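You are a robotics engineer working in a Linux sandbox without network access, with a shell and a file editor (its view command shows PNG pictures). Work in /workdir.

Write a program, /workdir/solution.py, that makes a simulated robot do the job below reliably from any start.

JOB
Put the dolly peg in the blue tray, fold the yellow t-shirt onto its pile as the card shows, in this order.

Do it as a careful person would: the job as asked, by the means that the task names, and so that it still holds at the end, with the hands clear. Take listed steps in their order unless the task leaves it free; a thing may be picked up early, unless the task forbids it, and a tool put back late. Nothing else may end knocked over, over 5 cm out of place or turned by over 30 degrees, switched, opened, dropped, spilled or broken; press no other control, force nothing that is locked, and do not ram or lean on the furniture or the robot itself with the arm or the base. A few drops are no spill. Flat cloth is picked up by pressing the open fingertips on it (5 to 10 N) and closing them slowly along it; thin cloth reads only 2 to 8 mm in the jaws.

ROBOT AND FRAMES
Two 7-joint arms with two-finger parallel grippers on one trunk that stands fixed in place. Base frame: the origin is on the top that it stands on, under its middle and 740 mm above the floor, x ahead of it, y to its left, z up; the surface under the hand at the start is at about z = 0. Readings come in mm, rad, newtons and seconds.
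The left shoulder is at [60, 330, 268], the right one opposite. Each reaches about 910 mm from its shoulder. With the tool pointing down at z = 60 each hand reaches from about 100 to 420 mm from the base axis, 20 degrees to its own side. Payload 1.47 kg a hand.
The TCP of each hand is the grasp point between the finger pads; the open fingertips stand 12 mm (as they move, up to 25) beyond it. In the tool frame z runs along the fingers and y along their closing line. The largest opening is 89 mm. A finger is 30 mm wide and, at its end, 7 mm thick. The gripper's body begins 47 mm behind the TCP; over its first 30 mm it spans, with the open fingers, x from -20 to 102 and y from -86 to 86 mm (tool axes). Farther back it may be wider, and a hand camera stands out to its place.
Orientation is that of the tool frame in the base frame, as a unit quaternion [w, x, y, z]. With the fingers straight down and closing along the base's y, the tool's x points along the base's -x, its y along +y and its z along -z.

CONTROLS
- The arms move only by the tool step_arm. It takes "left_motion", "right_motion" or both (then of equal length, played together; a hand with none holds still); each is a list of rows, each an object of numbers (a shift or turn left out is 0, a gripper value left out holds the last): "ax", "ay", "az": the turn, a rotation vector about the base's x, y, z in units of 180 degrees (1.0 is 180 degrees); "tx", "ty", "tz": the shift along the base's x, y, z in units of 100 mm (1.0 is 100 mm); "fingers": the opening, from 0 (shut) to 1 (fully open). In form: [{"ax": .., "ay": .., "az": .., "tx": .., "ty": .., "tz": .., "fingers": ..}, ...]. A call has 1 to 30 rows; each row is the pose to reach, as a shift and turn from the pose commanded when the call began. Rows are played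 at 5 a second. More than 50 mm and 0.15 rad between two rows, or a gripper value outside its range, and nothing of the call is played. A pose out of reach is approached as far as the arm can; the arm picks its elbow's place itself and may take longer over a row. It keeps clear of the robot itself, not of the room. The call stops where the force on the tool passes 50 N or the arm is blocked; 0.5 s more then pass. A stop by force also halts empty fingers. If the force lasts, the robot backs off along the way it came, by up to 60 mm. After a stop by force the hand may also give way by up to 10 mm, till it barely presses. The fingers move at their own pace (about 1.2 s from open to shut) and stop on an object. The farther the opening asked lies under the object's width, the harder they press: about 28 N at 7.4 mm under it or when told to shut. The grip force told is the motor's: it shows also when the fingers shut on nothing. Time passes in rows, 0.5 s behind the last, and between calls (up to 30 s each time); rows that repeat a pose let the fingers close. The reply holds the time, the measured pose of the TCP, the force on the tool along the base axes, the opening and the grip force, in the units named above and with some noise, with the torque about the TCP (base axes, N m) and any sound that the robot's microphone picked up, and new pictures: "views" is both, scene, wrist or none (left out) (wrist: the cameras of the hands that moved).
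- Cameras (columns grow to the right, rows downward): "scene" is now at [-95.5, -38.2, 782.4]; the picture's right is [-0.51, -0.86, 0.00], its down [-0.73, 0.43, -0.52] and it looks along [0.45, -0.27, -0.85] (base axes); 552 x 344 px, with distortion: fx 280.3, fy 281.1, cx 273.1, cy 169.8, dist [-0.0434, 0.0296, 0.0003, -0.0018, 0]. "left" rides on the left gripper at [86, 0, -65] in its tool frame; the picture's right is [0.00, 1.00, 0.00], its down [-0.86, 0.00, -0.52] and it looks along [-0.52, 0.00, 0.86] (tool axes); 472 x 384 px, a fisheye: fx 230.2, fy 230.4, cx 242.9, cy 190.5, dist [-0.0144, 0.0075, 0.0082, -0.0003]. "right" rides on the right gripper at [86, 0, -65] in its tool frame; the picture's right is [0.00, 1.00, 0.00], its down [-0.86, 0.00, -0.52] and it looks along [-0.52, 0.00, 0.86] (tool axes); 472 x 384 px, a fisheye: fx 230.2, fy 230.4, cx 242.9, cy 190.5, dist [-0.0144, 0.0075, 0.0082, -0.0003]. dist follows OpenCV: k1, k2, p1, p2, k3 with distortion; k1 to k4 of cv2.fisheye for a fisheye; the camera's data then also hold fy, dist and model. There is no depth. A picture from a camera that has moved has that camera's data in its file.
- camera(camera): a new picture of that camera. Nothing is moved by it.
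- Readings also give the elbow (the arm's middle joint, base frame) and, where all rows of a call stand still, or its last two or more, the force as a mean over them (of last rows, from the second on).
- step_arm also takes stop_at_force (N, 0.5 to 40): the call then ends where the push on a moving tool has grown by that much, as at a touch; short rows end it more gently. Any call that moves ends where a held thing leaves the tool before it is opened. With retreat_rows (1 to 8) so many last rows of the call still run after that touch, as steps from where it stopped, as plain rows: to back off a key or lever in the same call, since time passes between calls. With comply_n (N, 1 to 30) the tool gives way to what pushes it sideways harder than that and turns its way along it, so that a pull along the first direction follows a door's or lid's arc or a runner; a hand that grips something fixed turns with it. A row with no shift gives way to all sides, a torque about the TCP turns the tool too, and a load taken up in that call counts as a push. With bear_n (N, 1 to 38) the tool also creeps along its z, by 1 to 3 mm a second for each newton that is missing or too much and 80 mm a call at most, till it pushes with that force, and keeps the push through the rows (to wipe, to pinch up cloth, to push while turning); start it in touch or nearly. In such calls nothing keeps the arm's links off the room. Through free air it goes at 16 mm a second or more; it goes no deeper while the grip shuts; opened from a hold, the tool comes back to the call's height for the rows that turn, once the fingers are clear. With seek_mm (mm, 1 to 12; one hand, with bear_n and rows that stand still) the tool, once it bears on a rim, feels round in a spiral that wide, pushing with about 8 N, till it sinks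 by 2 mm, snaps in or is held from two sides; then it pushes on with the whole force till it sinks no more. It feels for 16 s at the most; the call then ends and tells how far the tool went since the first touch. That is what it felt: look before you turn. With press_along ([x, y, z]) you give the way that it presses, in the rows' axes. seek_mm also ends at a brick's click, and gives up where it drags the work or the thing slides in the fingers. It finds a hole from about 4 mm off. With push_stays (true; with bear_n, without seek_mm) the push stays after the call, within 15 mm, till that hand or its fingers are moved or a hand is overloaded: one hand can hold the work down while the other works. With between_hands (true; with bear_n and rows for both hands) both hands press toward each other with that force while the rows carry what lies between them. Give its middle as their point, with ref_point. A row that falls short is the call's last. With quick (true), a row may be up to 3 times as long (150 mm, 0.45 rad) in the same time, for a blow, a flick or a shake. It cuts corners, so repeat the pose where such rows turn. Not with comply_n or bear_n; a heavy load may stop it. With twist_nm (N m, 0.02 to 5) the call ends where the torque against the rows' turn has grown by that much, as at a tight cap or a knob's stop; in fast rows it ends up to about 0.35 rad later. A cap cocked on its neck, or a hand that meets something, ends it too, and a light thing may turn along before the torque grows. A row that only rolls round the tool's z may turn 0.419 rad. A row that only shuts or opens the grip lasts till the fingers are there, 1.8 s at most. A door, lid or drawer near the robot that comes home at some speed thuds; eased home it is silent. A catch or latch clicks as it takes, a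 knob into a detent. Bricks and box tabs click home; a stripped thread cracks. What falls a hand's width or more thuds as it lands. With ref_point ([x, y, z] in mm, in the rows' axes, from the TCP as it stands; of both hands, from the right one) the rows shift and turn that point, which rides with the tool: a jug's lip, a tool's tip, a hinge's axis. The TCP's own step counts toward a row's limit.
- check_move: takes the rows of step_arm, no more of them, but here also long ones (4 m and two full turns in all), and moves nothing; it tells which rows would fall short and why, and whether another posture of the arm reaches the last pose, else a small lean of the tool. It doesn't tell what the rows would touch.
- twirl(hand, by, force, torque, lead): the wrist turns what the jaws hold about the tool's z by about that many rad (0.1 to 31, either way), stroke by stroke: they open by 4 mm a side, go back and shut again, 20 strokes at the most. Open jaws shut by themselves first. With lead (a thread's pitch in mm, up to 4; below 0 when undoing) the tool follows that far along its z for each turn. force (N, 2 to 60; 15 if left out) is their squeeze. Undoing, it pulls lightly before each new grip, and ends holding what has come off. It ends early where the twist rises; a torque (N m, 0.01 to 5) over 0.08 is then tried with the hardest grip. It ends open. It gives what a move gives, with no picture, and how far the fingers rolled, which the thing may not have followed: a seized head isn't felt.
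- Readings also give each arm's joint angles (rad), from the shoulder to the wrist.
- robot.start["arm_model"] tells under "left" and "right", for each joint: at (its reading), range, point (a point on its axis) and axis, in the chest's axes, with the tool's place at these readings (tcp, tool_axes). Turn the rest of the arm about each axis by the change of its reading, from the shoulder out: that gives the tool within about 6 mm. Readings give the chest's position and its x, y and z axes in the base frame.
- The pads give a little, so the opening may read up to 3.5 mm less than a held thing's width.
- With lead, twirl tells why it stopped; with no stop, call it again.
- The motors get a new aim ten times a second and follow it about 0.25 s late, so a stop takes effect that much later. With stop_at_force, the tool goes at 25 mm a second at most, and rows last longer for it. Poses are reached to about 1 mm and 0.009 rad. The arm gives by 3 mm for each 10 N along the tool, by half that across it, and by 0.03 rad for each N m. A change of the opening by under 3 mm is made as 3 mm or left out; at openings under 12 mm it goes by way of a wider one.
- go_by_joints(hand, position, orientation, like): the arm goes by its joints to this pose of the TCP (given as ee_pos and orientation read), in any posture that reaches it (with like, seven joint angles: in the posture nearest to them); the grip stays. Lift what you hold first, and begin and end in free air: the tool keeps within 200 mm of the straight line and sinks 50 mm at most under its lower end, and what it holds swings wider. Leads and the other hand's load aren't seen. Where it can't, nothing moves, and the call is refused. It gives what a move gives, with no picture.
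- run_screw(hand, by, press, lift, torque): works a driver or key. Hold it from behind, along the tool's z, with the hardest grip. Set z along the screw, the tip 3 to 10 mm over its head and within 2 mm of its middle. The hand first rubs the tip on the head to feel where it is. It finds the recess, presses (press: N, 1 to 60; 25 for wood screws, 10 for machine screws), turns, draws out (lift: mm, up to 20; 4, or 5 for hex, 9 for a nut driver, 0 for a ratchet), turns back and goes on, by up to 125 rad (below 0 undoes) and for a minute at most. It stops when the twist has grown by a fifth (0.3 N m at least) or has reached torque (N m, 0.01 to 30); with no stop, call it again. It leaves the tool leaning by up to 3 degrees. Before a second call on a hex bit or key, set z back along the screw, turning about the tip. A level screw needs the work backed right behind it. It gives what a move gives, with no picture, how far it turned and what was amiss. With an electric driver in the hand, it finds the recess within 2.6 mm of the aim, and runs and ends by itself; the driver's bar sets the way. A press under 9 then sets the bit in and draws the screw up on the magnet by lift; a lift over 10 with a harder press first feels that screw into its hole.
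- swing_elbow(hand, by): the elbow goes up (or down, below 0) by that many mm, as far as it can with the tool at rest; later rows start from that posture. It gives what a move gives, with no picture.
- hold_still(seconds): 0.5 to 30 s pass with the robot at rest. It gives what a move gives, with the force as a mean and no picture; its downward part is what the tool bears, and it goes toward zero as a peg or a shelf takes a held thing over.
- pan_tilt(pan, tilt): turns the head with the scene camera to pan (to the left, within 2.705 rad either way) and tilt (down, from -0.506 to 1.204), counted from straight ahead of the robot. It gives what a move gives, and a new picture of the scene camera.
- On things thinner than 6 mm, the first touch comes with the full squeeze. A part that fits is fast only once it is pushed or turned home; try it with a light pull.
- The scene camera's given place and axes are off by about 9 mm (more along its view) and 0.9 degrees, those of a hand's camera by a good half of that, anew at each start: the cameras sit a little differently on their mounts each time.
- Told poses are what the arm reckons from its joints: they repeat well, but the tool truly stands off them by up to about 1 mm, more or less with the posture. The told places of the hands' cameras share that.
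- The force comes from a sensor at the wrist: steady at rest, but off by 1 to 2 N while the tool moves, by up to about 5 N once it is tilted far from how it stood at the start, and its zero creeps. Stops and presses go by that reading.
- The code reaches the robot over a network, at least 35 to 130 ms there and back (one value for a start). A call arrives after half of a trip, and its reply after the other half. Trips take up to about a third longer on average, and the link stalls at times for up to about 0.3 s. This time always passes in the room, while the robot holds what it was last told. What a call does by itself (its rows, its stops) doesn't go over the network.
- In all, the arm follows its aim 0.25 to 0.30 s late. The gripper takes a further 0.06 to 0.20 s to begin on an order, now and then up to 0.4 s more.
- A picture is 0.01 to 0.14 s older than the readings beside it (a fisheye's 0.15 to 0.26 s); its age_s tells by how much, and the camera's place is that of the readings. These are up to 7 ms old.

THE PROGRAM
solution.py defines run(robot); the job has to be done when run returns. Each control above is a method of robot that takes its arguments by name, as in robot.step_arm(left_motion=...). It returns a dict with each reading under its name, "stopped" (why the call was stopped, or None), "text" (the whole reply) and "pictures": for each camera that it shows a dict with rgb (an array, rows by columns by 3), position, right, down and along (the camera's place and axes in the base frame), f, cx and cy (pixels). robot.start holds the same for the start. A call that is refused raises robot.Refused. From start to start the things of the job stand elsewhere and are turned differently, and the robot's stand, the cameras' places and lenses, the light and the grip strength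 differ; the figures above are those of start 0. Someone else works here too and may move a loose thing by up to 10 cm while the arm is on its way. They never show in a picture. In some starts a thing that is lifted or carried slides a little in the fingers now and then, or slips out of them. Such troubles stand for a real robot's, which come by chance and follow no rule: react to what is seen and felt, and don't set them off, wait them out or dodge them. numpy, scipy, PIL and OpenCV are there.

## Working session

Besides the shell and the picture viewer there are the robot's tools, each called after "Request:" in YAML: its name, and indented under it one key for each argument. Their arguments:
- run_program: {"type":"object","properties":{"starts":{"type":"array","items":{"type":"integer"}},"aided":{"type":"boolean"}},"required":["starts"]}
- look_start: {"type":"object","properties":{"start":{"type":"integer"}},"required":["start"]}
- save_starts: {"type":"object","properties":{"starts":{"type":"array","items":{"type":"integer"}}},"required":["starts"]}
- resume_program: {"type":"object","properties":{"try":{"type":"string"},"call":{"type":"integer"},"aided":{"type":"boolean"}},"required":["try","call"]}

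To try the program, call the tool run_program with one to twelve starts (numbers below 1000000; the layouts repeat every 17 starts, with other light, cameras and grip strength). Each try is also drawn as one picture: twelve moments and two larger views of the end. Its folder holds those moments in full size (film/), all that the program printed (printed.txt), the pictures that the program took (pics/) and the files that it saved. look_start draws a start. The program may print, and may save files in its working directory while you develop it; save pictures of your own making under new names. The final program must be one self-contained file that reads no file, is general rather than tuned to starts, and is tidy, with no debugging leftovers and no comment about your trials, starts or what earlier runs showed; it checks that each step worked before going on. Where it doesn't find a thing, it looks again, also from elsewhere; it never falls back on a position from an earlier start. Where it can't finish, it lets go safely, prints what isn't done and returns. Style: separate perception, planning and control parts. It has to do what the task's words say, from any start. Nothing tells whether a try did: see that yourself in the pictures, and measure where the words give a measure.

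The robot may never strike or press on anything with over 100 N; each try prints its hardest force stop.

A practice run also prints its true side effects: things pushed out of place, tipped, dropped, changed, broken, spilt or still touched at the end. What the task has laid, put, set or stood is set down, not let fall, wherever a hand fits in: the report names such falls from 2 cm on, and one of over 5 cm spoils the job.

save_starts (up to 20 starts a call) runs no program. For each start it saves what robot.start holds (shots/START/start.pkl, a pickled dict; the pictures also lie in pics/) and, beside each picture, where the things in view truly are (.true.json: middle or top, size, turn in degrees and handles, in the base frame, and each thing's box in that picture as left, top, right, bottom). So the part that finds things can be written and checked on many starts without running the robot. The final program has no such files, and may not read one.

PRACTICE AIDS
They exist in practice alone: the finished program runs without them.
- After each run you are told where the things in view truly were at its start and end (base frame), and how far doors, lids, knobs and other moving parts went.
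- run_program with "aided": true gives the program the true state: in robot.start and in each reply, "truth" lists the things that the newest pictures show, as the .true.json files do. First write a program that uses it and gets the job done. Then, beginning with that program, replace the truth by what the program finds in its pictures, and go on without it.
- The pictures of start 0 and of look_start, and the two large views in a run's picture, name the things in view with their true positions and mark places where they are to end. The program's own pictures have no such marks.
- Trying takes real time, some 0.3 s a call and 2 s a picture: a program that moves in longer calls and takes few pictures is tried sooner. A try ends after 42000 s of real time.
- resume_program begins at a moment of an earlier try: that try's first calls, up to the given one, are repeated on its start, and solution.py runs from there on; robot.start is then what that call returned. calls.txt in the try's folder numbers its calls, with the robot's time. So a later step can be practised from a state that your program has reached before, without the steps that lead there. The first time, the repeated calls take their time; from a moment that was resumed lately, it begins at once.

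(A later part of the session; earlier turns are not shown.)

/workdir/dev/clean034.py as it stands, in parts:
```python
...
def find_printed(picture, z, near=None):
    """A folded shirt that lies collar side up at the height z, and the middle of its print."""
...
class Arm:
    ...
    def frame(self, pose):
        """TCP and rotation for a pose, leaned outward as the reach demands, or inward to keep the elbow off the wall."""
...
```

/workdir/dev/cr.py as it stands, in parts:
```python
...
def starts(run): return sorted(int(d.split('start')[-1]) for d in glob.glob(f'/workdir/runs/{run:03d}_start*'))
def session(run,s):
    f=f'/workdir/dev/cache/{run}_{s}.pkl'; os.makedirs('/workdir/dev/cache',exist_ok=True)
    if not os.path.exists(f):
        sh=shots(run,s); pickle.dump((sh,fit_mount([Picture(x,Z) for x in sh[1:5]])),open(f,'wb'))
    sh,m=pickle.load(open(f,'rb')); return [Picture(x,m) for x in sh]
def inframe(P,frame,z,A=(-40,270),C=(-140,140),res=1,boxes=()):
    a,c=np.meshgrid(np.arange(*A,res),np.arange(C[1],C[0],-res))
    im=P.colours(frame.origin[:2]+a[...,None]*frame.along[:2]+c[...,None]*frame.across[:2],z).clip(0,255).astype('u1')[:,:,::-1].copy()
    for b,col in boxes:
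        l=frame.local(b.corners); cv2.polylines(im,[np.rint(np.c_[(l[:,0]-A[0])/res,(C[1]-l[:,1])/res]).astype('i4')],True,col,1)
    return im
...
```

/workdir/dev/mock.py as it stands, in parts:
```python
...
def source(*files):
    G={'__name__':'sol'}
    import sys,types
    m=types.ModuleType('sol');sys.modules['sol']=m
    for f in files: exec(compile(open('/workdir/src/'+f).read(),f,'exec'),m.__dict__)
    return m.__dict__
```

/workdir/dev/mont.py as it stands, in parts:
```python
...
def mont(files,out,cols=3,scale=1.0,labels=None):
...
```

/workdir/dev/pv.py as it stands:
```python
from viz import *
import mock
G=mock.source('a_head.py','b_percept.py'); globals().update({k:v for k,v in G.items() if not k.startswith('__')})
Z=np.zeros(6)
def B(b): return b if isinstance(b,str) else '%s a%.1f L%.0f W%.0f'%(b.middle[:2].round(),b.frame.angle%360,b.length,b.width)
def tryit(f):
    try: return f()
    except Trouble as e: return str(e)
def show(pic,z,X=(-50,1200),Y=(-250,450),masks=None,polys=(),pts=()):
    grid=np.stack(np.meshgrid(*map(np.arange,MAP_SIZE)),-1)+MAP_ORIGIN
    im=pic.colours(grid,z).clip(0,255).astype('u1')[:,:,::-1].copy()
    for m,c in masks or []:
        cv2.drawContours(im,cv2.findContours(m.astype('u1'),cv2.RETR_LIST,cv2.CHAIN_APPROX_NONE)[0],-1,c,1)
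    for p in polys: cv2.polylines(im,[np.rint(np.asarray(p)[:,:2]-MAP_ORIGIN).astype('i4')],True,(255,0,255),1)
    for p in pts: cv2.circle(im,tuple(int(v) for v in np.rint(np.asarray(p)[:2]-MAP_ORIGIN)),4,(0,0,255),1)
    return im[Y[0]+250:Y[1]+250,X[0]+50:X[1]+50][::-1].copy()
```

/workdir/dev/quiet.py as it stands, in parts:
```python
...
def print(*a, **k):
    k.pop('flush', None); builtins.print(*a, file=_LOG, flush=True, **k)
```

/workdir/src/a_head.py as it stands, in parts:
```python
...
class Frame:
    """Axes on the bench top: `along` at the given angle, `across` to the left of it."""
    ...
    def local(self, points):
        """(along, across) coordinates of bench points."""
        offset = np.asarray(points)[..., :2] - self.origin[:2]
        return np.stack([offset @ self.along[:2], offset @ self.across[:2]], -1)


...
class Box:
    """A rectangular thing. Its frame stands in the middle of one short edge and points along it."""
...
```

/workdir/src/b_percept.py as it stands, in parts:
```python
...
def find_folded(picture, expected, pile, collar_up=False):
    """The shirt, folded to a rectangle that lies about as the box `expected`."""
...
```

Request:
run_program:
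  starts: [93,94,96,97,99,101,102,106,107,108,112,120]

```text
start 93: the program ran to its end; ended at 273 s after 193 calls; force stops 0; side effects: none; picture: runs/034_start93/film.png
truly, at the start (base frame, mm): dolly peg middle [634.0, -295.0, 8.0], turned 58.0 degrees; dolly tray top [236.0, -4.0, 4.0], turned 171.0 degrees; yellow t-shirt middle [377.0, -259.0, 2.0], its own corners (two of the hem, then the upper outer ends) [[659.0, -213.0, 2.0], [424.0, 22.0, 2.0], [118.0, -162.0, 3.0], [475.0, -519.0, 3.0]], the middle of its top edge [234.0, -402.0, 2.0], 100% lying open; blue tray middle [236.0, -4.0, 15.0], turned 171.0 degrees; folding card middle [358.0, -735.0, 133.0], turned 129.0 degrees
truly, at the end (base frame, mm): dolly peg middle [235.0, -3.0, 12.0], turned 81.0 degrees; dolly tray top [236.0, -4.0, 4.0], turned 171.0 degrees; yellow t-shirt middle [698.0, -564.0, 54.0], its own corners (two of the hem, then the upper outer ends) [[675.0, -679.0, 43.0], [586.0, -590.0, 46.0], [734.0, -605.0, 50.0], [617.0, -540.0, 61.0]], the middle of its top edge [606.0, -643.0, 43.0], 28% lying open; folded yellow t-shirt middle [682.0, -572.0, 31.0], turned 137.0 degrees; folded yellow t-shirt middle [685.0, -573.0, 10.0], turned 134.0 degrees; folding card middle [358.0, -735.0, 133.0], turned 129.0 degrees; blue tray middle [236.0, -4.0, 15.0], turned 171.0 degrees

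start 94: the program ran to its end; ended at 274 s after 194 calls; force stops 0; side effects: none; picture: runs/034_start94/film.png
truly, at the start (base frame, mm): dolly peg middle [630.0, -435.0, 8.0], turned -126.0 degrees; dolly tray top [198.0, -33.0, 4.0], turned 161.0 degrees; yellow t-shirt middle [413.0, -294.0, 2.0], its own corners (two of the hem, then the upper outer ends) [[694.0, -248.0, 2.0], [459.0, -13.0, 2.0], [153.0, -197.0, 3.0], [510.0, -554.0, 3.0]], the middle of its top edge [269.0, -438.0, 2.0], 100% lying open; blue tray middle [198.0, -33.0, 15.0], turned 161.0 degrees
truly, at the end (base frame, mm): dolly peg middle [197.0, -37.0, 12.0], turned -110.0 degrees; dolly tray top [198.0, -33.0, 4.0], turned 161.0 degrees; yellow t-shirt middle [749.0, -591.0, 55.0], its own corners (two of the hem, then the upper outer ends) [[685.0, -691.0, 43.0], [638.0, -586.0, 46.0], [754.0, -649.0, 50.0], [684.0, -557.0, 65.0]], the middle of its top edge [638.0, -623.0, 43.0], 27% lying open; folded yellow t-shirt middle [739.0, -597.0, 31.0], turned 111.0 degrees; folded yellow t-shirt middle [746.0, -602.0, 10.0], turned 108.0 degrees; folding card middle [429.0, -807.0, 133.0], turned 131.0 degrees

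start 96: the program ran to its end; ended at 273 s after 193 calls; force stops 0; side effects: none; picture: runs/034_start96/film.png
truly, at the start (base frame, mm): dolly peg middle [641.0, -484.0, 8.0], turned -136.0 degrees; dolly tray top [181.0, -54.0, 4.0], turned 126.0 degrees; yellow t-shirt middle [413.0, -294.0, 2.0], its own corners (two of the hem, then the upper outer ends) [[694.0, -248.0, 2.0], [459.0, -13.0, 2.0], [153.0, -197.0, 3.0], [510.0, -554.0, 3.0]], the middle of its top edge [269.0, -438.0, 2.0], 100% lying open; folding card middle [459.0, -747.0, 133.0], turned 133.0 degrees; blue tray middle [181.0, -54.0, 15.0], turned 126.0 degrees; folded yellow t-shirt middle [733.0, -619.0, 31.0], turned 143.0 degrees; folded yellow t-shirt middle [739.0, -625.0, 10.0], turned 141.0 degrees
truly, at the end (base frame, mm): dolly peg middle [178.0, -58.0, 12.0], turned -144.0 degrees; dolly tray top [181.0, -54.0, 4.0], turned 126.0 degrees; yellow t-shirt middle [750.0, -620.0, 53.0], its own corners (two of the hem, then the upper outer ends) [[730.0, -741.0, 45.0], [656.0, -685.0, 46.0], [771.0, -679.0, 51.0], [675.0, -614.0, 63.0]], the middle of its top edge [676.0, -703.0, 44.0], 26% lying open; folded yellow t-shirt middle [733.0, -619.0, 31.0], turned 143.0 degrees; folded yellow t-shirt middle [739.0, -625.0, 10.0], turned 141.0 degrees; folding card middle [459.0, -747.0, 133.0], turned 133.0 degrees

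start 97: the program ran to its end; ended at 303 s after 219 calls; force stops 0; side effects: none; picture: runs/034_start97/film.png
truly, at the start (base frame, mm): dolly peg middle [639.0, -313.0, 8.0], turned -111.0 degrees; dolly tray top [217.0, 12.0, 4.0], turned 113.0 degrees; yellow t-shirt middle [377.0, -259.0, 2.0], its own corners (two of the hem, then the upper outer ends) [[659.0, -213.0, 2.0], [424.0, 22.0, 2.0], [118.0, -162.0, 3.0], [475.0, -519.0, 3.0]], the middle of its top edge [234.0, -402.0, 2.0], 100% lying open; folding card middle [316.0, -659.0, 133.0], turned 134.0 degrees; folded yellow t-shirt middle [698.0, -562.0, 31.0], turned 147.0 degrees; folded yellow t-shirt middle [705.0, -568.0, 10.0], turned 144.0 degrees; blue tray middle [217.0, 12.0, 15.0], turned 113.0 degrees
truly, at the end (base frame, mm): dolly peg middle [212.0, 10.0, 12.0], turned -157.0 degrees; dolly tray top [217.0, 12.0, 4.0], turned 113.0 degrees; yellow t-shirt middle [671.0, -534.0, 52.0], its own corners (two of the hem, then the upper outer ends) [[682.0, -642.0, 43.0], [580.0, -569.0, 45.0], [716.0, -588.0, 50.0], [586.0, -553.0, 56.0]], the middle of its top edge [581.0, -619.0, 36.0], 28% lying open; folded yellow t-shirt middle [698.0, -562.0, 31.0], turned 147.0 degrees; folded yellow t-shirt middle [705.0, -568.0, 10.0], turned 144.0 degrees; folding card middle [316.0, -659.0, 133.0], turned 134.0 degrees; blue tray middle [217.0, 12.0, 15.0], turned 113.0 degrees
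Not done: folding the yellow t-shirt onto its pile (it lies on the pile, but with a corner 32 mm off).

start 99: the program ran to its end; ended at 277 s after 196 calls; force stops 0; side effects: none; picture: runs/034_start99/film.png
truly, at the start (base frame, mm): dolly peg middle [615.0, -438.0, 8.0], turned -159.0 degrees; dolly tray top [222.0, -54.0, 4.0], turned 123.0 degrees; yellow t-shirt middle [413.0, -294.0, 2.0], its own corners (two of the hem, then the upper outer ends) [[694.0, -248.0, 2.0], [459.0, -13.0, 2.0], [153.0, -197.0, 3.0], [510.0, -554.0, 3.0]], the middle of its top edge [269.0, -438.0, 2.0], 100% lying open; blue tray middle [222.0, -54.0, 15.0], turned 123.0 degrees; folding card middle [450.0, -814.0, 133.0], turned 138.0 degrees
truly, at the end (base frame, mm): dolly peg middle [184.0, -21.0, 12.0], turned -152.0 degrees; dolly tray top [188.0, -16.0, 4.0], turned 118.0 degrees; yellow t-shirt middle [794.0, -579.0, 54.0], its own corners (two of the hem, then the upper outer ends) [[742.0, -687.0, 43.0], [682.0, -605.0, 46.0], [831.0, -629.0, 52.0], [723.0, -566.0, 56.0]], the middle of its top edge [701.0, -651.0, 43.0], 27% lying open; folded yellow t-shirt middle [783.0, -580.0, 31.0], turned 125.0 degrees; folded yellow t-shirt middle [783.0, -578.0, 10.0], turned 122.0 degrees; folding card middle [450.0, -814.0, 133.0], turned 138.0 degrees; blue tray middle [188.0, -16.0, 15.0], turned 118.0 degrees

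start 101: the program ran to its end; ended at 277 s after 192 calls; force stops 0; side effects: none; picture: runs/034_start101/film.png
truly, at the start (base frame, mm): dolly peg middle [600.0, -433.0, 8.0], turned 178.0 degrees; dolly tray top [200.0, -55.0, 4.0], turned 128.0 degrees; yellow t-shirt middle [413.0, -294.0, 2.0], its own corners (two of the hem, then the upper outer ends) [[694.0, -248.0, 2.0], [459.0, -13.0, 2.0], [153.0, -197.0, 3.0], [510.0, -554.0, 3.0]], the middle of its top edge [269.0, -438.0, 2.0], 100% lying open; folding card middle [378.0, -759.0, 133.0], turned 135.0 degrees; blue tray middle [200.0, -55.0, 15.0], turned 128.0 degrees
truly, at the end (base frame, mm): dolly peg middle [196.0, -59.0, 12.0], turned -143.0 degrees; dolly tray top [200.0, -55.0, 4.0], turned 128.0 degrees; yellow t-shirt middle [814.0, -555.0, 54.0], its own corners (two of the hem, then the upper outer ends) [[764.0, -650.0, 47.0], [693.0, -561.0, 46.0], [847.0, -610.0, 50.0], [739.0, -544.0, 56.0]], the middle of its top edge [732.0, -643.0, 43.0], 29% lying open; folded yellow t-shirt middle [804.0, -559.0, 31.0], turned 132.0 degrees; folded yellow t-shirt middle [806.0, -559.0, 10.0], turned 130.0 degrees

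start 102: the program ran to its end; ended at 287 s after 194 calls; force stops 0; side effects: none; picture: runs/034_start102/film.png
truly, at the start (base frame, mm): dolly peg middle [642.0, -356.0, 8.0], turned -111.0 degrees; dolly tray top [206.0, 18.0, 4.0], turned 109.0 degrees; yellow t-shirt middle [377.0, -259.0, 2.0], its own corners (two of the hem, then the upper outer ends) [[659.0, -213.0, 2.0], [424.0, 23.0, 2.0], [118.0, -162.0, 3.0], [475.0, -519.0, 3.0]], the middle of its top edge [234.0, -402.0, 2.0], 100% lying open; folding card middle [363.0, -704.0, 133.0], turned 128.0 degrees; blue tray middle [206.0, 18.0, 15.0], turned 109.0 degrees; folded yellow t-shirt middle [725.0, -537.0, 31.0], turned 108.0 degrees; folded yellow t-shirt middle [733.0, -542.0, 10.0], turned 106.0 degrees
truly, at the end (base frame, mm): dolly peg middle [202.0, 16.0, 12.0], turned -160.0 degrees; dolly tray top [206.0, 18.0, 4.0], turned 109.0 degrees; yellow t-shirt middle [731.0, -526.0, 55.0], its own corners (two of the hem, then the upper outer ends) [[684.0, -615.0, 43.0], [637.0, -519.0, 49.0], [701.0, -601.0, 48.0], [676.0, -473.0, 62.0]], the middle of its top edge [615.0, -568.0, 43.0], 28% lying open; folded yellow t-shirt middle [725.0, -537.0, 31.0], turned 108.0 degrees; folded yellow t-shirt middle [733.0, -542.0, 10.0], turned 106.0 degrees; folding card middle [363.0, -704.0, 133.0], turned 128.0 degrees; blue tray middle [206.0, 18.0, 15.0], turned 109.0 degrees

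start 106: the program ran to its end; ended at 287 s after 195 calls; force stops 0; side effects: none; picture: runs/034_start106/film.png
truly, at the start (base frame, mm): dolly peg middle [665.0, -393.0, 8.0], turned -126.0 degrees; dolly tray top [212.0, -28.0, 4.0], turned 141.0 degrees; yellow t-shirt middle [413.0, -294.0, 2.0], its own corners (two of the hem, then the upper outer ends) [[694.0, -248.0, 2.0], [459.0, -13.0, 2.0], [153.0, -197.0, 3.0], [510.0, -554.0, 3.0]], the middle of its top edge [269.0, -438.0, 2.0], 100% lying open; blue tray middle [212.0, -28.0, 15.0], turned 141.0 degrees; folding card middle [465.0, -758.0, 133.0], turned 134.0 degrees
truly, at the end (base frame, mm): dolly peg middle [209.0, -32.0, 12.0], turned -129.0 degrees; dolly tray top [212.0, -28.0, 4.0], turned 141.0 degrees; yellow t-shirt middle [802.0, -509.0, 54.0], its own corners (two of the hem, then the upper outer ends) [[790.0, -622.0, 43.0], [701.0, -552.0, 46.0], [838.0, -566.0, 51.0], [722.0, -500.0, 56.0]], the middle of its top edge [720.0, -593.0, 43.0], 27% lying open; folded yellow t-shirt middle [797.0, -512.0, 31.0], turned 135.0 degrees; folded yellow t-shirt middle [800.0, -513.0, 10.0], turned 133.0 degrees; folding card middle [465.0, -758.0, 133.0], turned 134.0 degrees; blue tray middle [212.0, -28.0, 15.0], turned 141.0 degrees

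start 107: the program ran to its end; ended at 279 s after 193 calls; force stops 0; side effects: none; picture: runs/034_start107/film.png
truly, at the start (base frame, mm): dolly peg middle [650.0, -437.0, 8.0], turned -120.0 degrees; dolly tray top [205.0, -67.0, 4.0], turned 133.0 degrees; yellow t-shirt middle [413.0, -294.0, 2.0], its own corners (two of the hem, then the upper outer ends) [[694.0, -248.0, 2.0], [459.0, -13.0, 2.0], [153.0, -197.0, 3.0], [510.0, -554.0, 3.0]], the middle of its top edge [269.0, -438.0, 2.0], 100% lying open; folding card middle [341.0, -692.0, 133.0], turned 134.0 degrees; blue tray middle [205.0, -67.0, 15.0], turned 133.0 degrees; folded yellow t-shirt middle [760.0, -553.0, 31.0], turned 152.0 degrees
truly, at the end (base frame, mm): dolly peg middle [203.0, -70.0, 12.0], turned -138.0 degrees; dolly tray top [205.0, -67.0, 4.0], turned 133.0 degrees; yellow t-shirt middle [766.0, -541.0, 54.0], its own corners (two of the hem, then the upper outer ends) [[793.0, -664.0, 43.0], [678.0, -582.0, 52.0], [819.0, -582.0, 51.0], [691.0, -551.0, 57.0]], the middle of its top edge [708.0, -654.0, 43.0], 29% lying open; folded yellow t-shirt middle [760.0, -553.0, 31.0], turned 152.0 degrees; folded yellow t-shirt middle [767.0, -557.0, 10.0], turned 149.0 degrees; folding card middle [341.0, -692.0, 133.0], turned 134.0 degrees

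start 108: the program ran to its end; ended at 286 s after 196 calls; force stops 0; side effects: none; picture: runs/034_start108/film.png
truly, at the start (base frame, mm): dolly peg middle [729.0, -387.0, 8.0], turned -127.0 degrees; dolly tray top [202.0, -37.0, 4.0], turned 167.0 degrees; yellow t-shirt middle [413.0, -294.0, 2.0], its own corners (two of the hem, then the upper outer ends) [[694.0, -248.0, 2.0], [459.0, -13.0, 2.0], [153.0, -197.0, 3.0], [510.0, -554.0, 3.0]], the middle of its top edge [269.0, -438.0, 2.0], 100% lying open; folding card middle [468.0, -789.0, 133.0], turned 139.0 degrees; blue tray middle [202.0, -37.0, 15.0], turned 167.0 degrees
truly, at the end (base frame, mm): dolly peg middle [200.0, -41.0, 12.0], turned -102.0 degrees; dolly tray top [202.0, -37.0, 4.0], turned 167.0 degrees; yellow t-shirt middle [754.0, -604.0, 54.0], its own corners (two of the hem, then the upper outer ends) [[761.0, -712.0, 44.0], [669.0, -675.0, 52.0], [791.0, -654.0, 50.0], [680.0, -617.0, 67.0]], the middle of its top edge [706.0, -710.0, 43.0], 27% lying open; folded yellow t-shirt middle [752.0, -619.0, 31.0], turned 163.0 degrees; folded yellow t-shirt middle [753.0, -616.0, 10.0], turned 160.0 degrees; folding card middle [468.0, -789.0, 133.0], turned 139.0 degrees

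start 112: the program ran to its end; ended at 278 s after 194 calls; force stops 0; side effects: none; picture: runs/034_start112/film.png
truly, at the start (base frame, mm): dolly peg middle [635.0, -478.0, 8.0], turned -126.0 degrees; dolly tray top [242.0, -54.0, 4.0], turned 140.0 degrees; yellow t-shirt middle [413.0, -294.0, 2.0], its own corners (two of the hem, then the upper outer ends) [[694.0, -248.0, 2.0], [459.0, -13.0, 2.0], [153.0, -197.0, 3.0], [510.0, -554.0, 3.0]], the middle of its top edge [269.0, -438.0, 2.0], 100% lying open; folding card middle [295.0, -668.0, 133.0], turned 137.0 degrees; blue tray middle [242.0, -54.0, 15.0], turned 140.0 degrees
truly, at the end (base frame, mm): dolly peg middle [240.0, -57.0, 12.0], turned -130.0 degrees; dolly tray top [242.0, -54.0, 4.0], turned 140.0 degrees; yellow t-shirt middle [778.0, -605.0, 55.0], its own corners (two of the hem, then the upper outer ends) [[708.0, -672.0, 43.0], [681.0, -588.0, 45.0], [771.0, -672.0, 51.0], [713.0, -562.0, 66.0]], the middle of its top edge [667.0, -646.0, 43.0], 27% lying open; folded yellow t-shirt middle [768.0, -602.0, 31.0], turned 103.0 degrees; folded yellow t-shirt middle [775.0, -607.0, 10.0], turned 100.0 degrees; blue tray middle [242.0, -54.0, 15.0], turned 140.0 degrees

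start 120: the program ran to its end; ended at 276 s after 195 calls; force stops 0; side effects: none; picture: runs/034_start120/film.png
truly, at the start (base frame, mm): dolly peg middle [668.0, -346.0, 8.0], turned 178.0 degrees; dolly tray top [348.0, -30.0, 4.0], turned 130.0 degrees; yellow t-shirt middle [413.0, -294.0, 2.0], its own corners (two of the hem, then the upper outer ends) [[694.0, -248.0, 2.0], [459.0, -13.0, 2.0], [153.0, -197.0, 3.0], [510.0, -554.0, 3.0]], the middle of its top edge [269.0, -438.0, 2.0], 100% lying open; blue tray middle [348.0, -30.0, 15.0], turned 130.0 degrees; folding card middle [314.0, -692.0, 133.0], turned 138.0 degrees; folded yellow t-shirt middle [725.0, -583.0, 31.0], turned 122.0 degrees; folded yellow t-shirt middle [727.0, -583.0, 10.0], turned 119.0 degrees
truly, at the end (base frame, mm): dolly peg middle [349.0, -31.0, 12.0], turned -139.0 degrees; dolly tray top [348.0, -30.0, 4.0], turned 130.0 degrees; yellow t-shirt middle [727.0, -572.0, 53.0], its own corners (two of the hem, then the upper outer ends) [[699.0, -692.0, 43.0], [610.0, -579.0, 46.0], [720.0, -631.0, 47.0], [661.0, -542.0, 59.0]], the middle of its top edge [629.0, -638.0, 43.0], 29% lying open; folded yellow t-shirt middle [725.0, -583.0, 31.0], turned 122.0 degrees; folded yellow t-shirt middle [727.0, -583.0, 10.0], turned 119.0 degrees; blue tray middle [348.0, -30.0, 15.0], turned 130.0 degrees; folding card middle [314.0, -692.0, 133.0], turned 138.0 degrees
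```

```bash
cd /workdir/dev; export PYTHONPATH=.:$PYTHONPATH; ls ../runs/034_start93 ; ls ../runs/034_start93/pics | wc -l; cat > t50.py <<'E'
from cr import *
import sys
run=int(sys.argv[1])
ims=[];lab=[]
for s in starts(run):
    try: P=session(run,s)
    except Exception as e: print(s,e); continue
    print(s,len(P))
    pile,mark=find_printed(P[-5],37)
    p=P[-1]
    ims.append(inframe(p,pile.frame,52,A=(-50,270),C=(-140,140),res=0.8,boxes=[(pile,(0,0,255))]));lab.append(str(s))
mont(ims,'m1.png',4,1,lab)
E
python t50.py 34
```

```text
calls.txt
film
film.png
pics
printed.txt
solution.py
60
93 27
94 27
96 27
97 27
99 28
101 27
102 27
106 27
107 27
108 27
112 27
120 27
```

View /workdir/dev/m1.png

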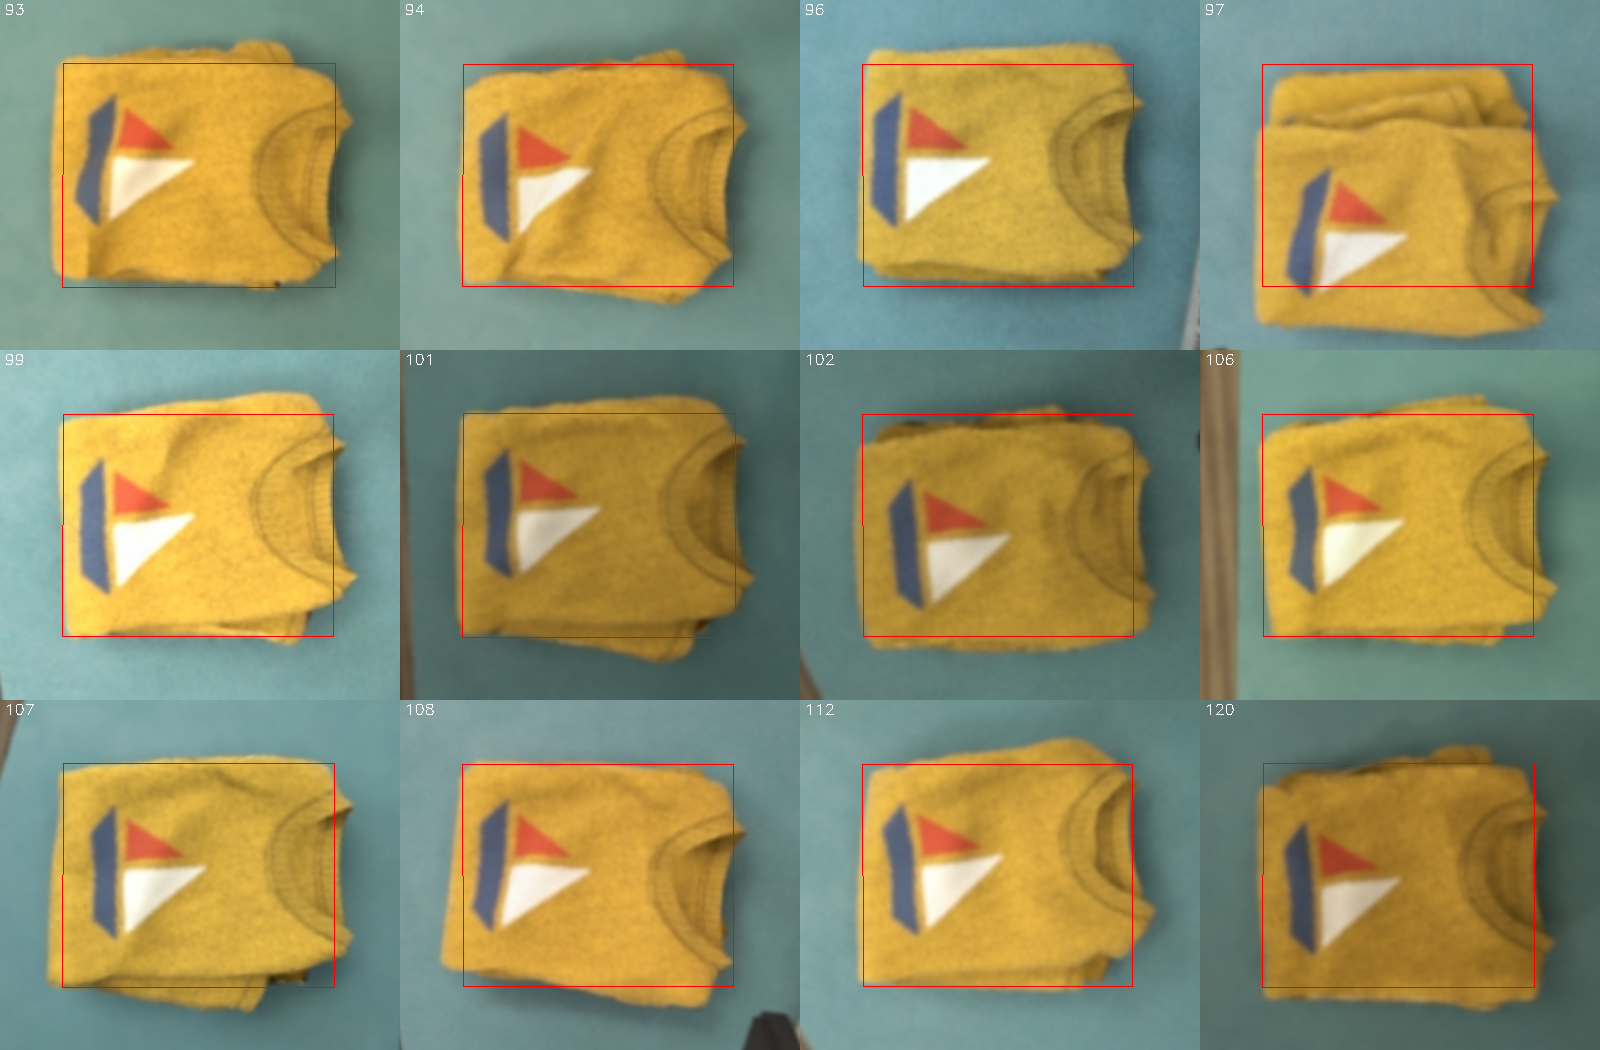

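```bash
cd /workdir/dev; export PYTHONPATH=.:$PYTHONPATH; cat > t53.py <<'E'
from cr import *
import sys,mock
GG=mock.source("a_head.py","b_percept.py","c_plan.py")
run=int(sys.argv[1])
A=[];Bm=[];C=[];lab=[]
for s in starts(run):
    P=session(run,s)
    pile,mark=find_printed(P[-5],37)
    st=find_folded(P[-10],Box(Frame(np.array([330.,165,0]),-14),447,184,6),pile)
    pk=find_folded(P[-8],Box(Frame(np.array([500.,110,0]),st.frame.angle),219,170,14),pile)
    goal=GG["plan_flip_goal"](pk,pile)
    f=find_folded(P[-4],goal,pile,collar_up=True)
    e,_=find_printed(P[-1],52,pile.middle)
    print(s,'strip',B(st),'| packet',B(pk),'b%.0f'%pk.bulge,'| flipped',B(f),'flank%.0f b%.0f'%(f.flank,f.bulge),'| end',pile.frame.local(e.middle).round(),'%.1f'%((e.frame.angle-pile.frame.angle+180)%360-180),'L%.0f W%.0f'%(e.length,e.width))
    A.append(inframe(P[-4],f.frame,14,A=(-50,270),C=(-140,140),res=0.8,boxes=[(f,(0,0,255))]));lab.append(str(s))
    Bm.append(inframe(P[-8],pk.frame,14,A=(-50,270),C=(-140,140),res=0.8,boxes=[(pk,(0,0,255))]))
mont(A,'m1.png',4,1,lab); mont(Bm,'m2.png',4,1,lab)
E
python t53.py 34; for s in 93 94 96 97 99 101 102 106 107 108 112 120; do echo -n "$s: "; awk '{print $4}' ../runs/034_start$s/calls.txt | uniq -c | awk '$2=="step_arm" && $1>3{printf "%s ",$1}'; echo; done; tail -55 ../runs/034_start97/calls.txt | awk '{printf "%s:%s:%s ",$1,$2,substr($4,1,4)}'
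```

```text
93 strip [514. 111.] a348.3 L439 W169 | packet [484. 104.] a347.7 L219 W187 b-5 | flipped [562. 152.] a250.5 L230 W190 flank98 b21 | end [111.   8.] 0.7 L239 W191
94 strip [515. 108.] a348.0 L446 W158 | packet [489. 113.] a346.5 L219 W180 b6 | flipped [571. 212.] a247.7 L223 W186 flank96 b27 | end [112.  -2.] 1.0 L229 W188
96 strip [491. 112.] a347.7 L445 W165 | packet [486. 106.] a347.8 L221 W184 b5 | flipped [580. 160.] a256.9 L218 W178 flank90 b12 | end [111.   9.] 0.2 L224 W188
97 strip [491. 112.] a346.1 L443 W155 | packet [482. 114.] a346.8 L226 W175 b7 | flipped [573. 148.] a257.1 L239 W190 flank102 b39 | end [115. -21.] -0.5 L240 W210
99 strip [502. 113.] a347.9 L443 W165 | packet [488. 107.] a348.6 L215 W179 b-2 | flipped [572. 215.] a252.9 L224 W179 flank90 b9 | end [115.   3.] 3.0 L231 W191
101 strip [509. 113.] a349.6 L446 W166 | packet [480. 108.] a351.1 L220 W181 b-7 | flipped [574. 216.] a256.0 L226 W178 flank89 b7 | end [114.  -1.] -1.6 L237 W201
102 strip [504. 113.] a347.3 L444 W156 | packet [493. 109.] a349.1 L230 W165 b-12 | flipped [581. 212.] a250.7 L230 W185 flank97 b33 | end [113.  -5.] 3.2 L236 W189
106 strip [506. 113.] a348.0 L443 W164 | packet [484. 111.] a349.6 L219 W180 b-4 | flipped [570. 215.] a253.5 L224 W183 flank95 b21 | end [116.   1.] 3.6 L231 W188
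107 strip [528. 110.] a347.1 L447 W162 | packet [484. 110.] a345.7 L223 W182 b-2 | flipped [574. 168.] a257.1 L237 W179 flank89 b6 | end [111.  -5.] -2.0 L241 W196
108 strip [523. 111.] a347.2 L445 W161 | packet [487. 116.] a346.5 L221 W181 b6 | flipped [572. 153.] a253.1 L227 W180 flank92 b13 | end [106.  -3.] -5.8 L230 W183
112 strip [537. 107.] a347.7 L443 W158 | packet [484. 114.] a349.6 L222 W172 b3 | flipped [573. 213.] a243.0 L228 W176 flank88 b12 | end [113.   5.] 4.0 L233 W190
120 strip [569. 116.] a347.4 L446 W163 | packet [489. 130.] a344.3 L221 W183 b5 | flipped [572. 210.] a252.1 L231 W193 flank100 b25 | end [113.  -4.] 3.2 L232 W199
93: 8 4 21 13 15 20 17 
94: 9 4 21 13 15 20 17 
96: 9 4 20 13 15 20 17 
97: 8 4 22 13 15 20 42 
99: 8 4 22 13 15 20 16 
101: 8 4 21 13 15 20 16 
102: 9 4 21 13 15 20 17 
106: 9 4 22 13 15 20 17 
107: 9 4 20 13 16 20 16 
108: 9 5 21 13 16 20 17 
112: 9 4 21 13 16 20 16 
120: 8 4 22 13 16 20 17 
165:237.0:go_b 166:238.1:hold 167:238.1:came 168:239.6:go_b 169:240.7:hold 170:240.7:came 171:242.2:step 172:243.4:step 173:244.4:step 174:245.8:step 175:247.1:step 176:248.4:step 177:249.8:step 178:251.5:step 179:252.9:step 180:253.7:step 181:255.0:step 182:256.0:step 183:257.2:step 184:258.0:step 185:259.4:step 186:260.7:step 187:262.0:step 188:263.4:step 189:264.7:step 190:265.9:step 191:267.6:step 192:268.4:step 193:270.0:step 194:271.2:step 195:272.4:step 196:273.2:step 197:274.5:step 198:275.8:step 199:277.1:step 200:278.5:step 201:279.8:step 202:281.1:step 203:282.4:step 204:283.5:step 205:284.9:step 206:286.3:step 207:287.9:step 208:289.7:step 209:290.9:step 210:292.1:step 211:293.4:step 212:294.9:step 213:297.6:go_b 214:299.2:step 215:300.2:hold 216:300.3:came 217:302.2:go_b 218:303.3:hold 219:303.4:came 
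```

View /workdir/dev/m1.png

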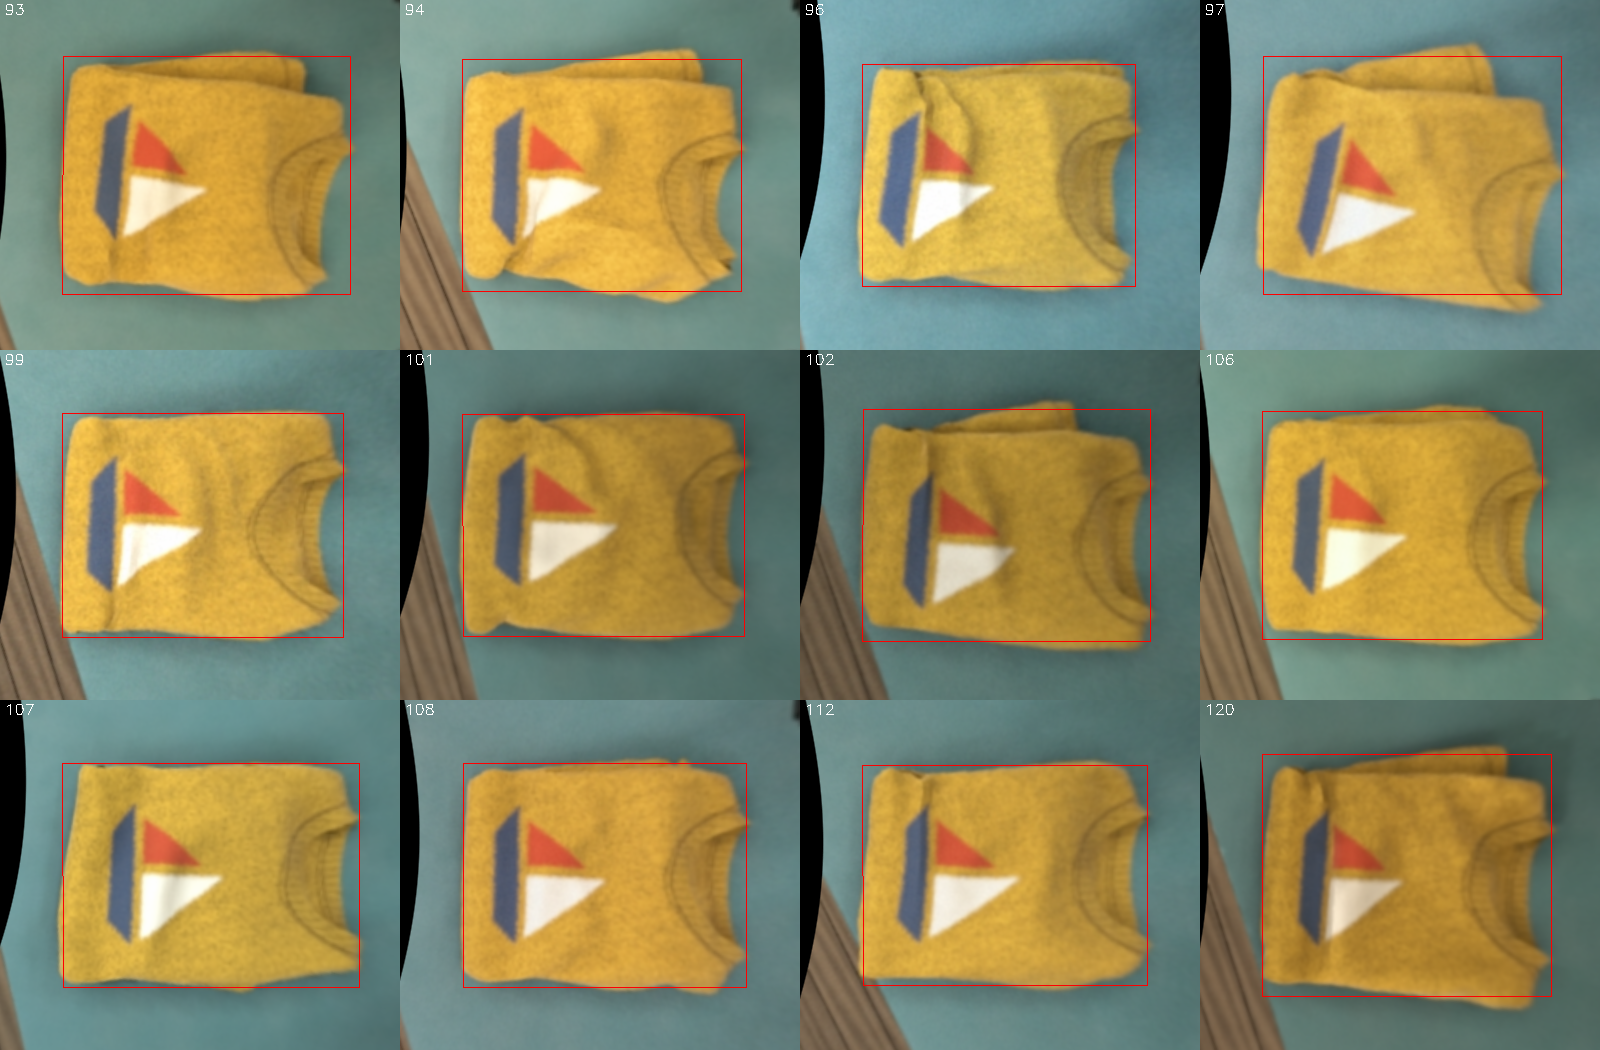

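View /workdir/dev/m2.png

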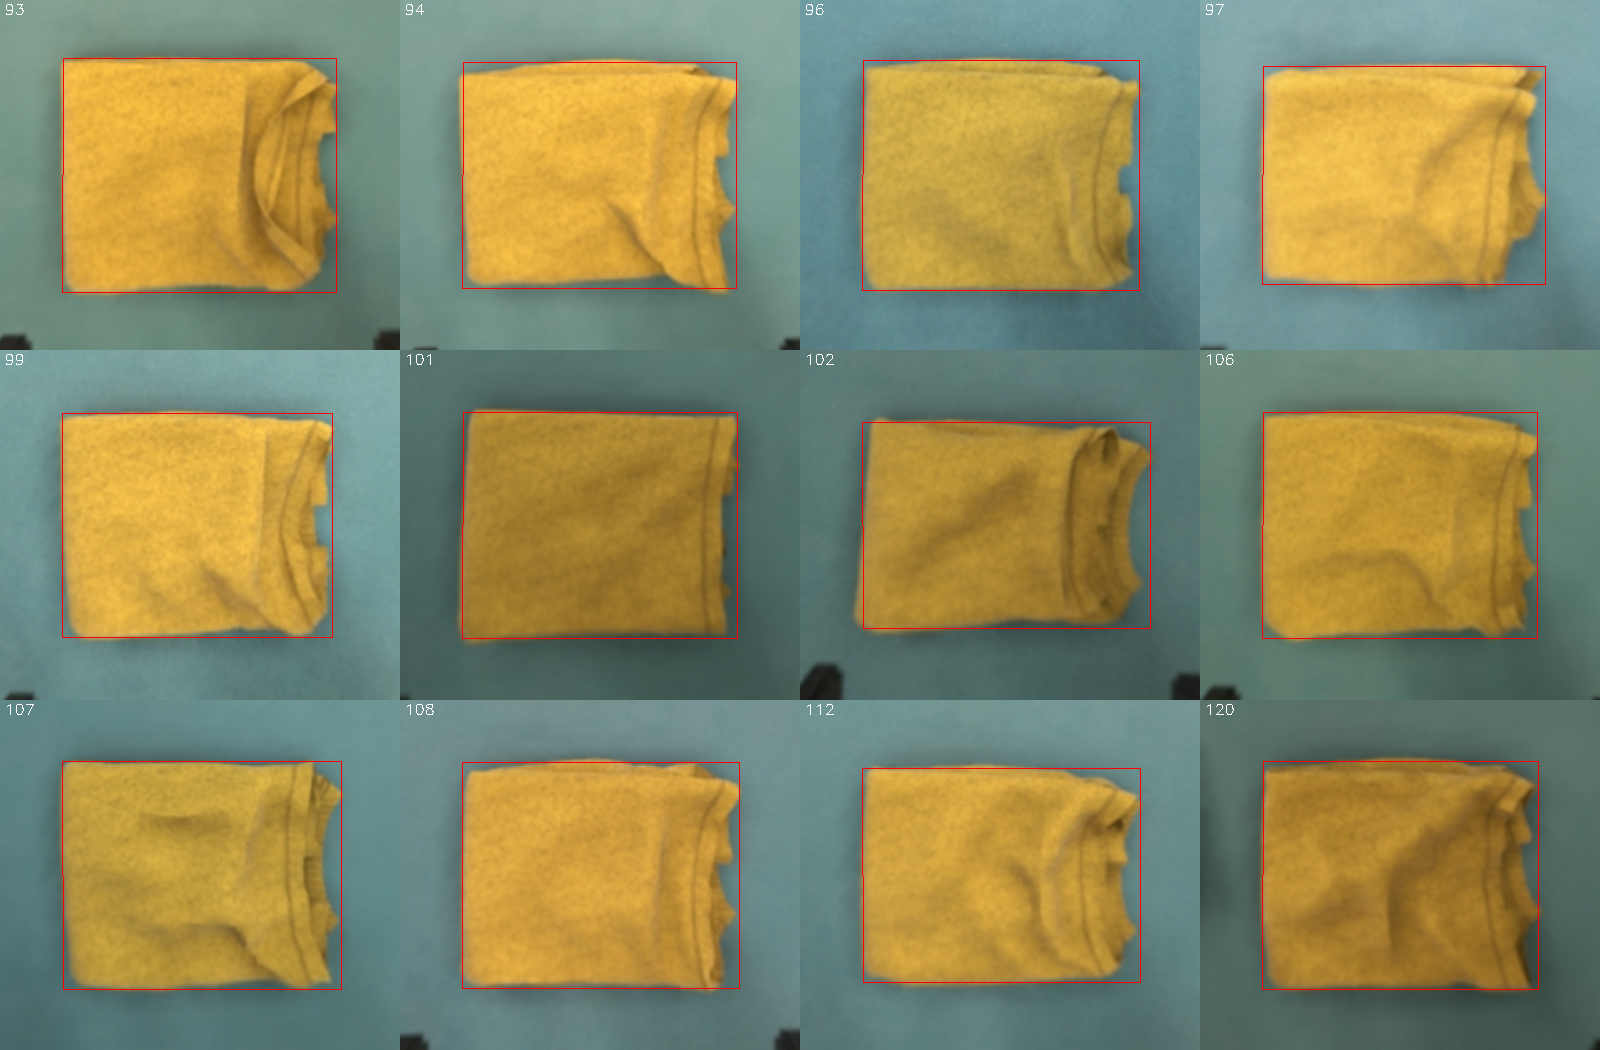

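View /workdir/runs/034_start97/film.png

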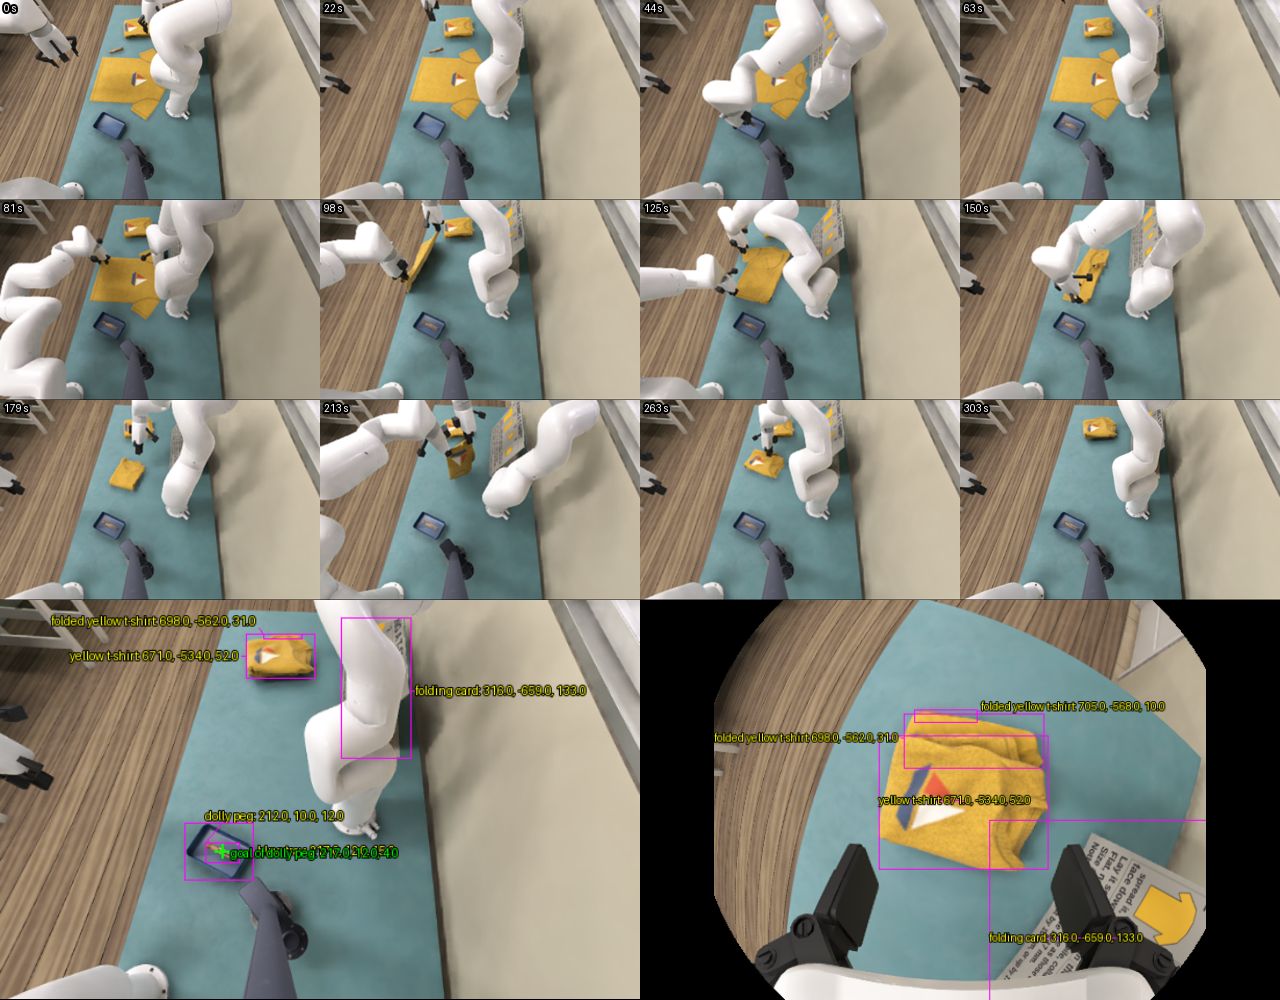

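```bash
cd /workdir/dev; grep -n "anchored" p*.py e1*.py | cut -c1-220; echo; for d in old017 old019 old020 old021 old025 old026 old027 old029 old030; do echo "== $d"; sed -n '/^def plan_flip(/,/^def /p' $d/c_plan.py | grep -n "gap\|brink" | cut -c1-200; done; cat t41.py | head -60; ls ../runs | sed 's/_start.*//' | uniq -c | tr '\n' ' '
```

```text
p29.py:6:    anchored: bool = False      # in such a pinch the inner fingertip stays in place, so that no layer is dragged
p29.py:14:rep('c_plan.py',"grip.moved(4 * UP, brink=heading(first))","grip.moved(4 * UP, brink=heading(first), anchored=True)")
p29.py:21:        if pose.anchored:

== old017
== old019
== old020
9:    gap = P.fg + 6
10:    grips = {hand: replace(path[0], gap=gap, brink=-frame.along if P.fscoop and hand == 'left' else None)
11:             for hand, path in both([(frame, gap / 2 - 6, 6, P.fb)]).items()}
== old021
9:    gap = P.fg + 6
10:    grips = {hand: replace(path[0], gap=gap, brink=-frame.along if P.fscoop and hand == 'left' else None)
11:             for hand, path in both([(frame, gap / 2 - 6, 6, P.fb)]).items()}
== old025
9:    gap = P.fg + 6
10:    grips = {hand: replace(path[0], gap=gap, brink=-frame.along if hand in P.fscoop else None)
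11:             for hand, path in both([(frame, gap / 2 - 6, 6, P.fb)]).items()}
== old026
9:    gap = P.fg + 6
10:    grips = {hand: replace(path[0], gap=gap, brink=-frame.along if hand in P.fscoop else None)
11:             for hand, path in both([(frame, gap / 2 - 6, 6, P.fb)]).items()}
== old027
9:    gap = P.fg + 6
10:    grips = {hand: replace(path[0], gap=gap, brink=-frame.along if hand in P.fscoop else None)
11:             for hand, path in both([(frame, gap / 2 - 6, 6, P.fb)]).items()}
== old029
4:    gap, hanging = 51, packet.length - 18
10:    grips = {hand: replace(path[0], gap=gap) for hand, path in both([(frame, gap / 2 - 6, 6, 4)]).items()}
== old030
4:    gap, hanging = 51, packet.length - 18
10:    grips = {hand: replace(path[0], gap=gap) for hand, path in both([(frame, gap / 2 - 6, 6, 4)]).items()}
from pv import *
R={62:([744,-605,54],[[728,-717,43],[642,-661,46],[816,-659,46],[669,-612,55],[652,-680,45]],[733,-619],143),
63:([700,-556,54],[[727,-686,45],[605,-608,45],[752,-608,50],[622,-562,57],[638,-656,43]],[698,-562],147),
64:([722,-546,53],[[650,-674,52],[617,-525,47],[734,-616,50],[668,-495,55],[605,-561,43]],[708,-550],103),
66:([714,-621,55],[[664,-738,42],[604,-614,47],[734,-667,50],[643,-580,59],[601,-659,43]],[700,-620],114),
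67:([811,-557,54],[[787,-680,45],[716,-601,46],[832,-616,50],[733,-537,63],[720,-627,43]],[804,-559],132),
68:([741,-537,55],[[661,-630,43],[633,-534,46],[764,-601,51],[674,-486,60],[628,-549,45]],[725,-537],108),
69:([707,-530,45],[[554,-477,2],[603,-411,9],[672,-567,49],[674,-567,58],[655,-638,43]],[725,-583],122),
70:([704,-595,54],[[645,-679,51],[594,-608,46],[737,-659,51],[639,-568,56],[618,-679,43]],[687,-603],130),
71:([736,-545,54],[[726,-683,42],[643,-596,46],[754,-600,53],[661,-519,57],[639,-612,43]],[735,-554],130),
72:([808,-508,55],[[760,-617,45],[703,-563,46],[846,-557,53],[734,-483,63],[730,-586,44]],[797,-512],135),
73:([768,-543,53],[[750,-652,43],[658,-595,46],[807,-590,50],[692,-556,56],[708,-638,43]],[760,-553],152),
75:([751,-517,54],[[777,-621,43],[680,-584,45],[802,-570,50],[675,-547,65],[701,-628,43]],[746,-534],161)}
if __name__=='__main__':
  for s,(m,p,c,y) in R.items():
    a=y+135;c=to_bench([*c,0]);fr=Frame(c-114.5*heading(a),a)
    print(s,'mid',fr.local(to_bench(m)).round(),'pts',fr.local(to_bench(p)).round().astype(int).tolist(),[q[2] for q in p])
      1 003       1 004       1 005       2 006       8 007      12 008      12 009      12 010       8 011      10 012      10 013      10 014       1 015       1 016      12 017      12 018      12 019      12 020      12 021       1 022       1 023       2 024       6 025      12 026      12 027      12 028      12 029      12 030      12 031       1 032      12 033      12 034 
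```

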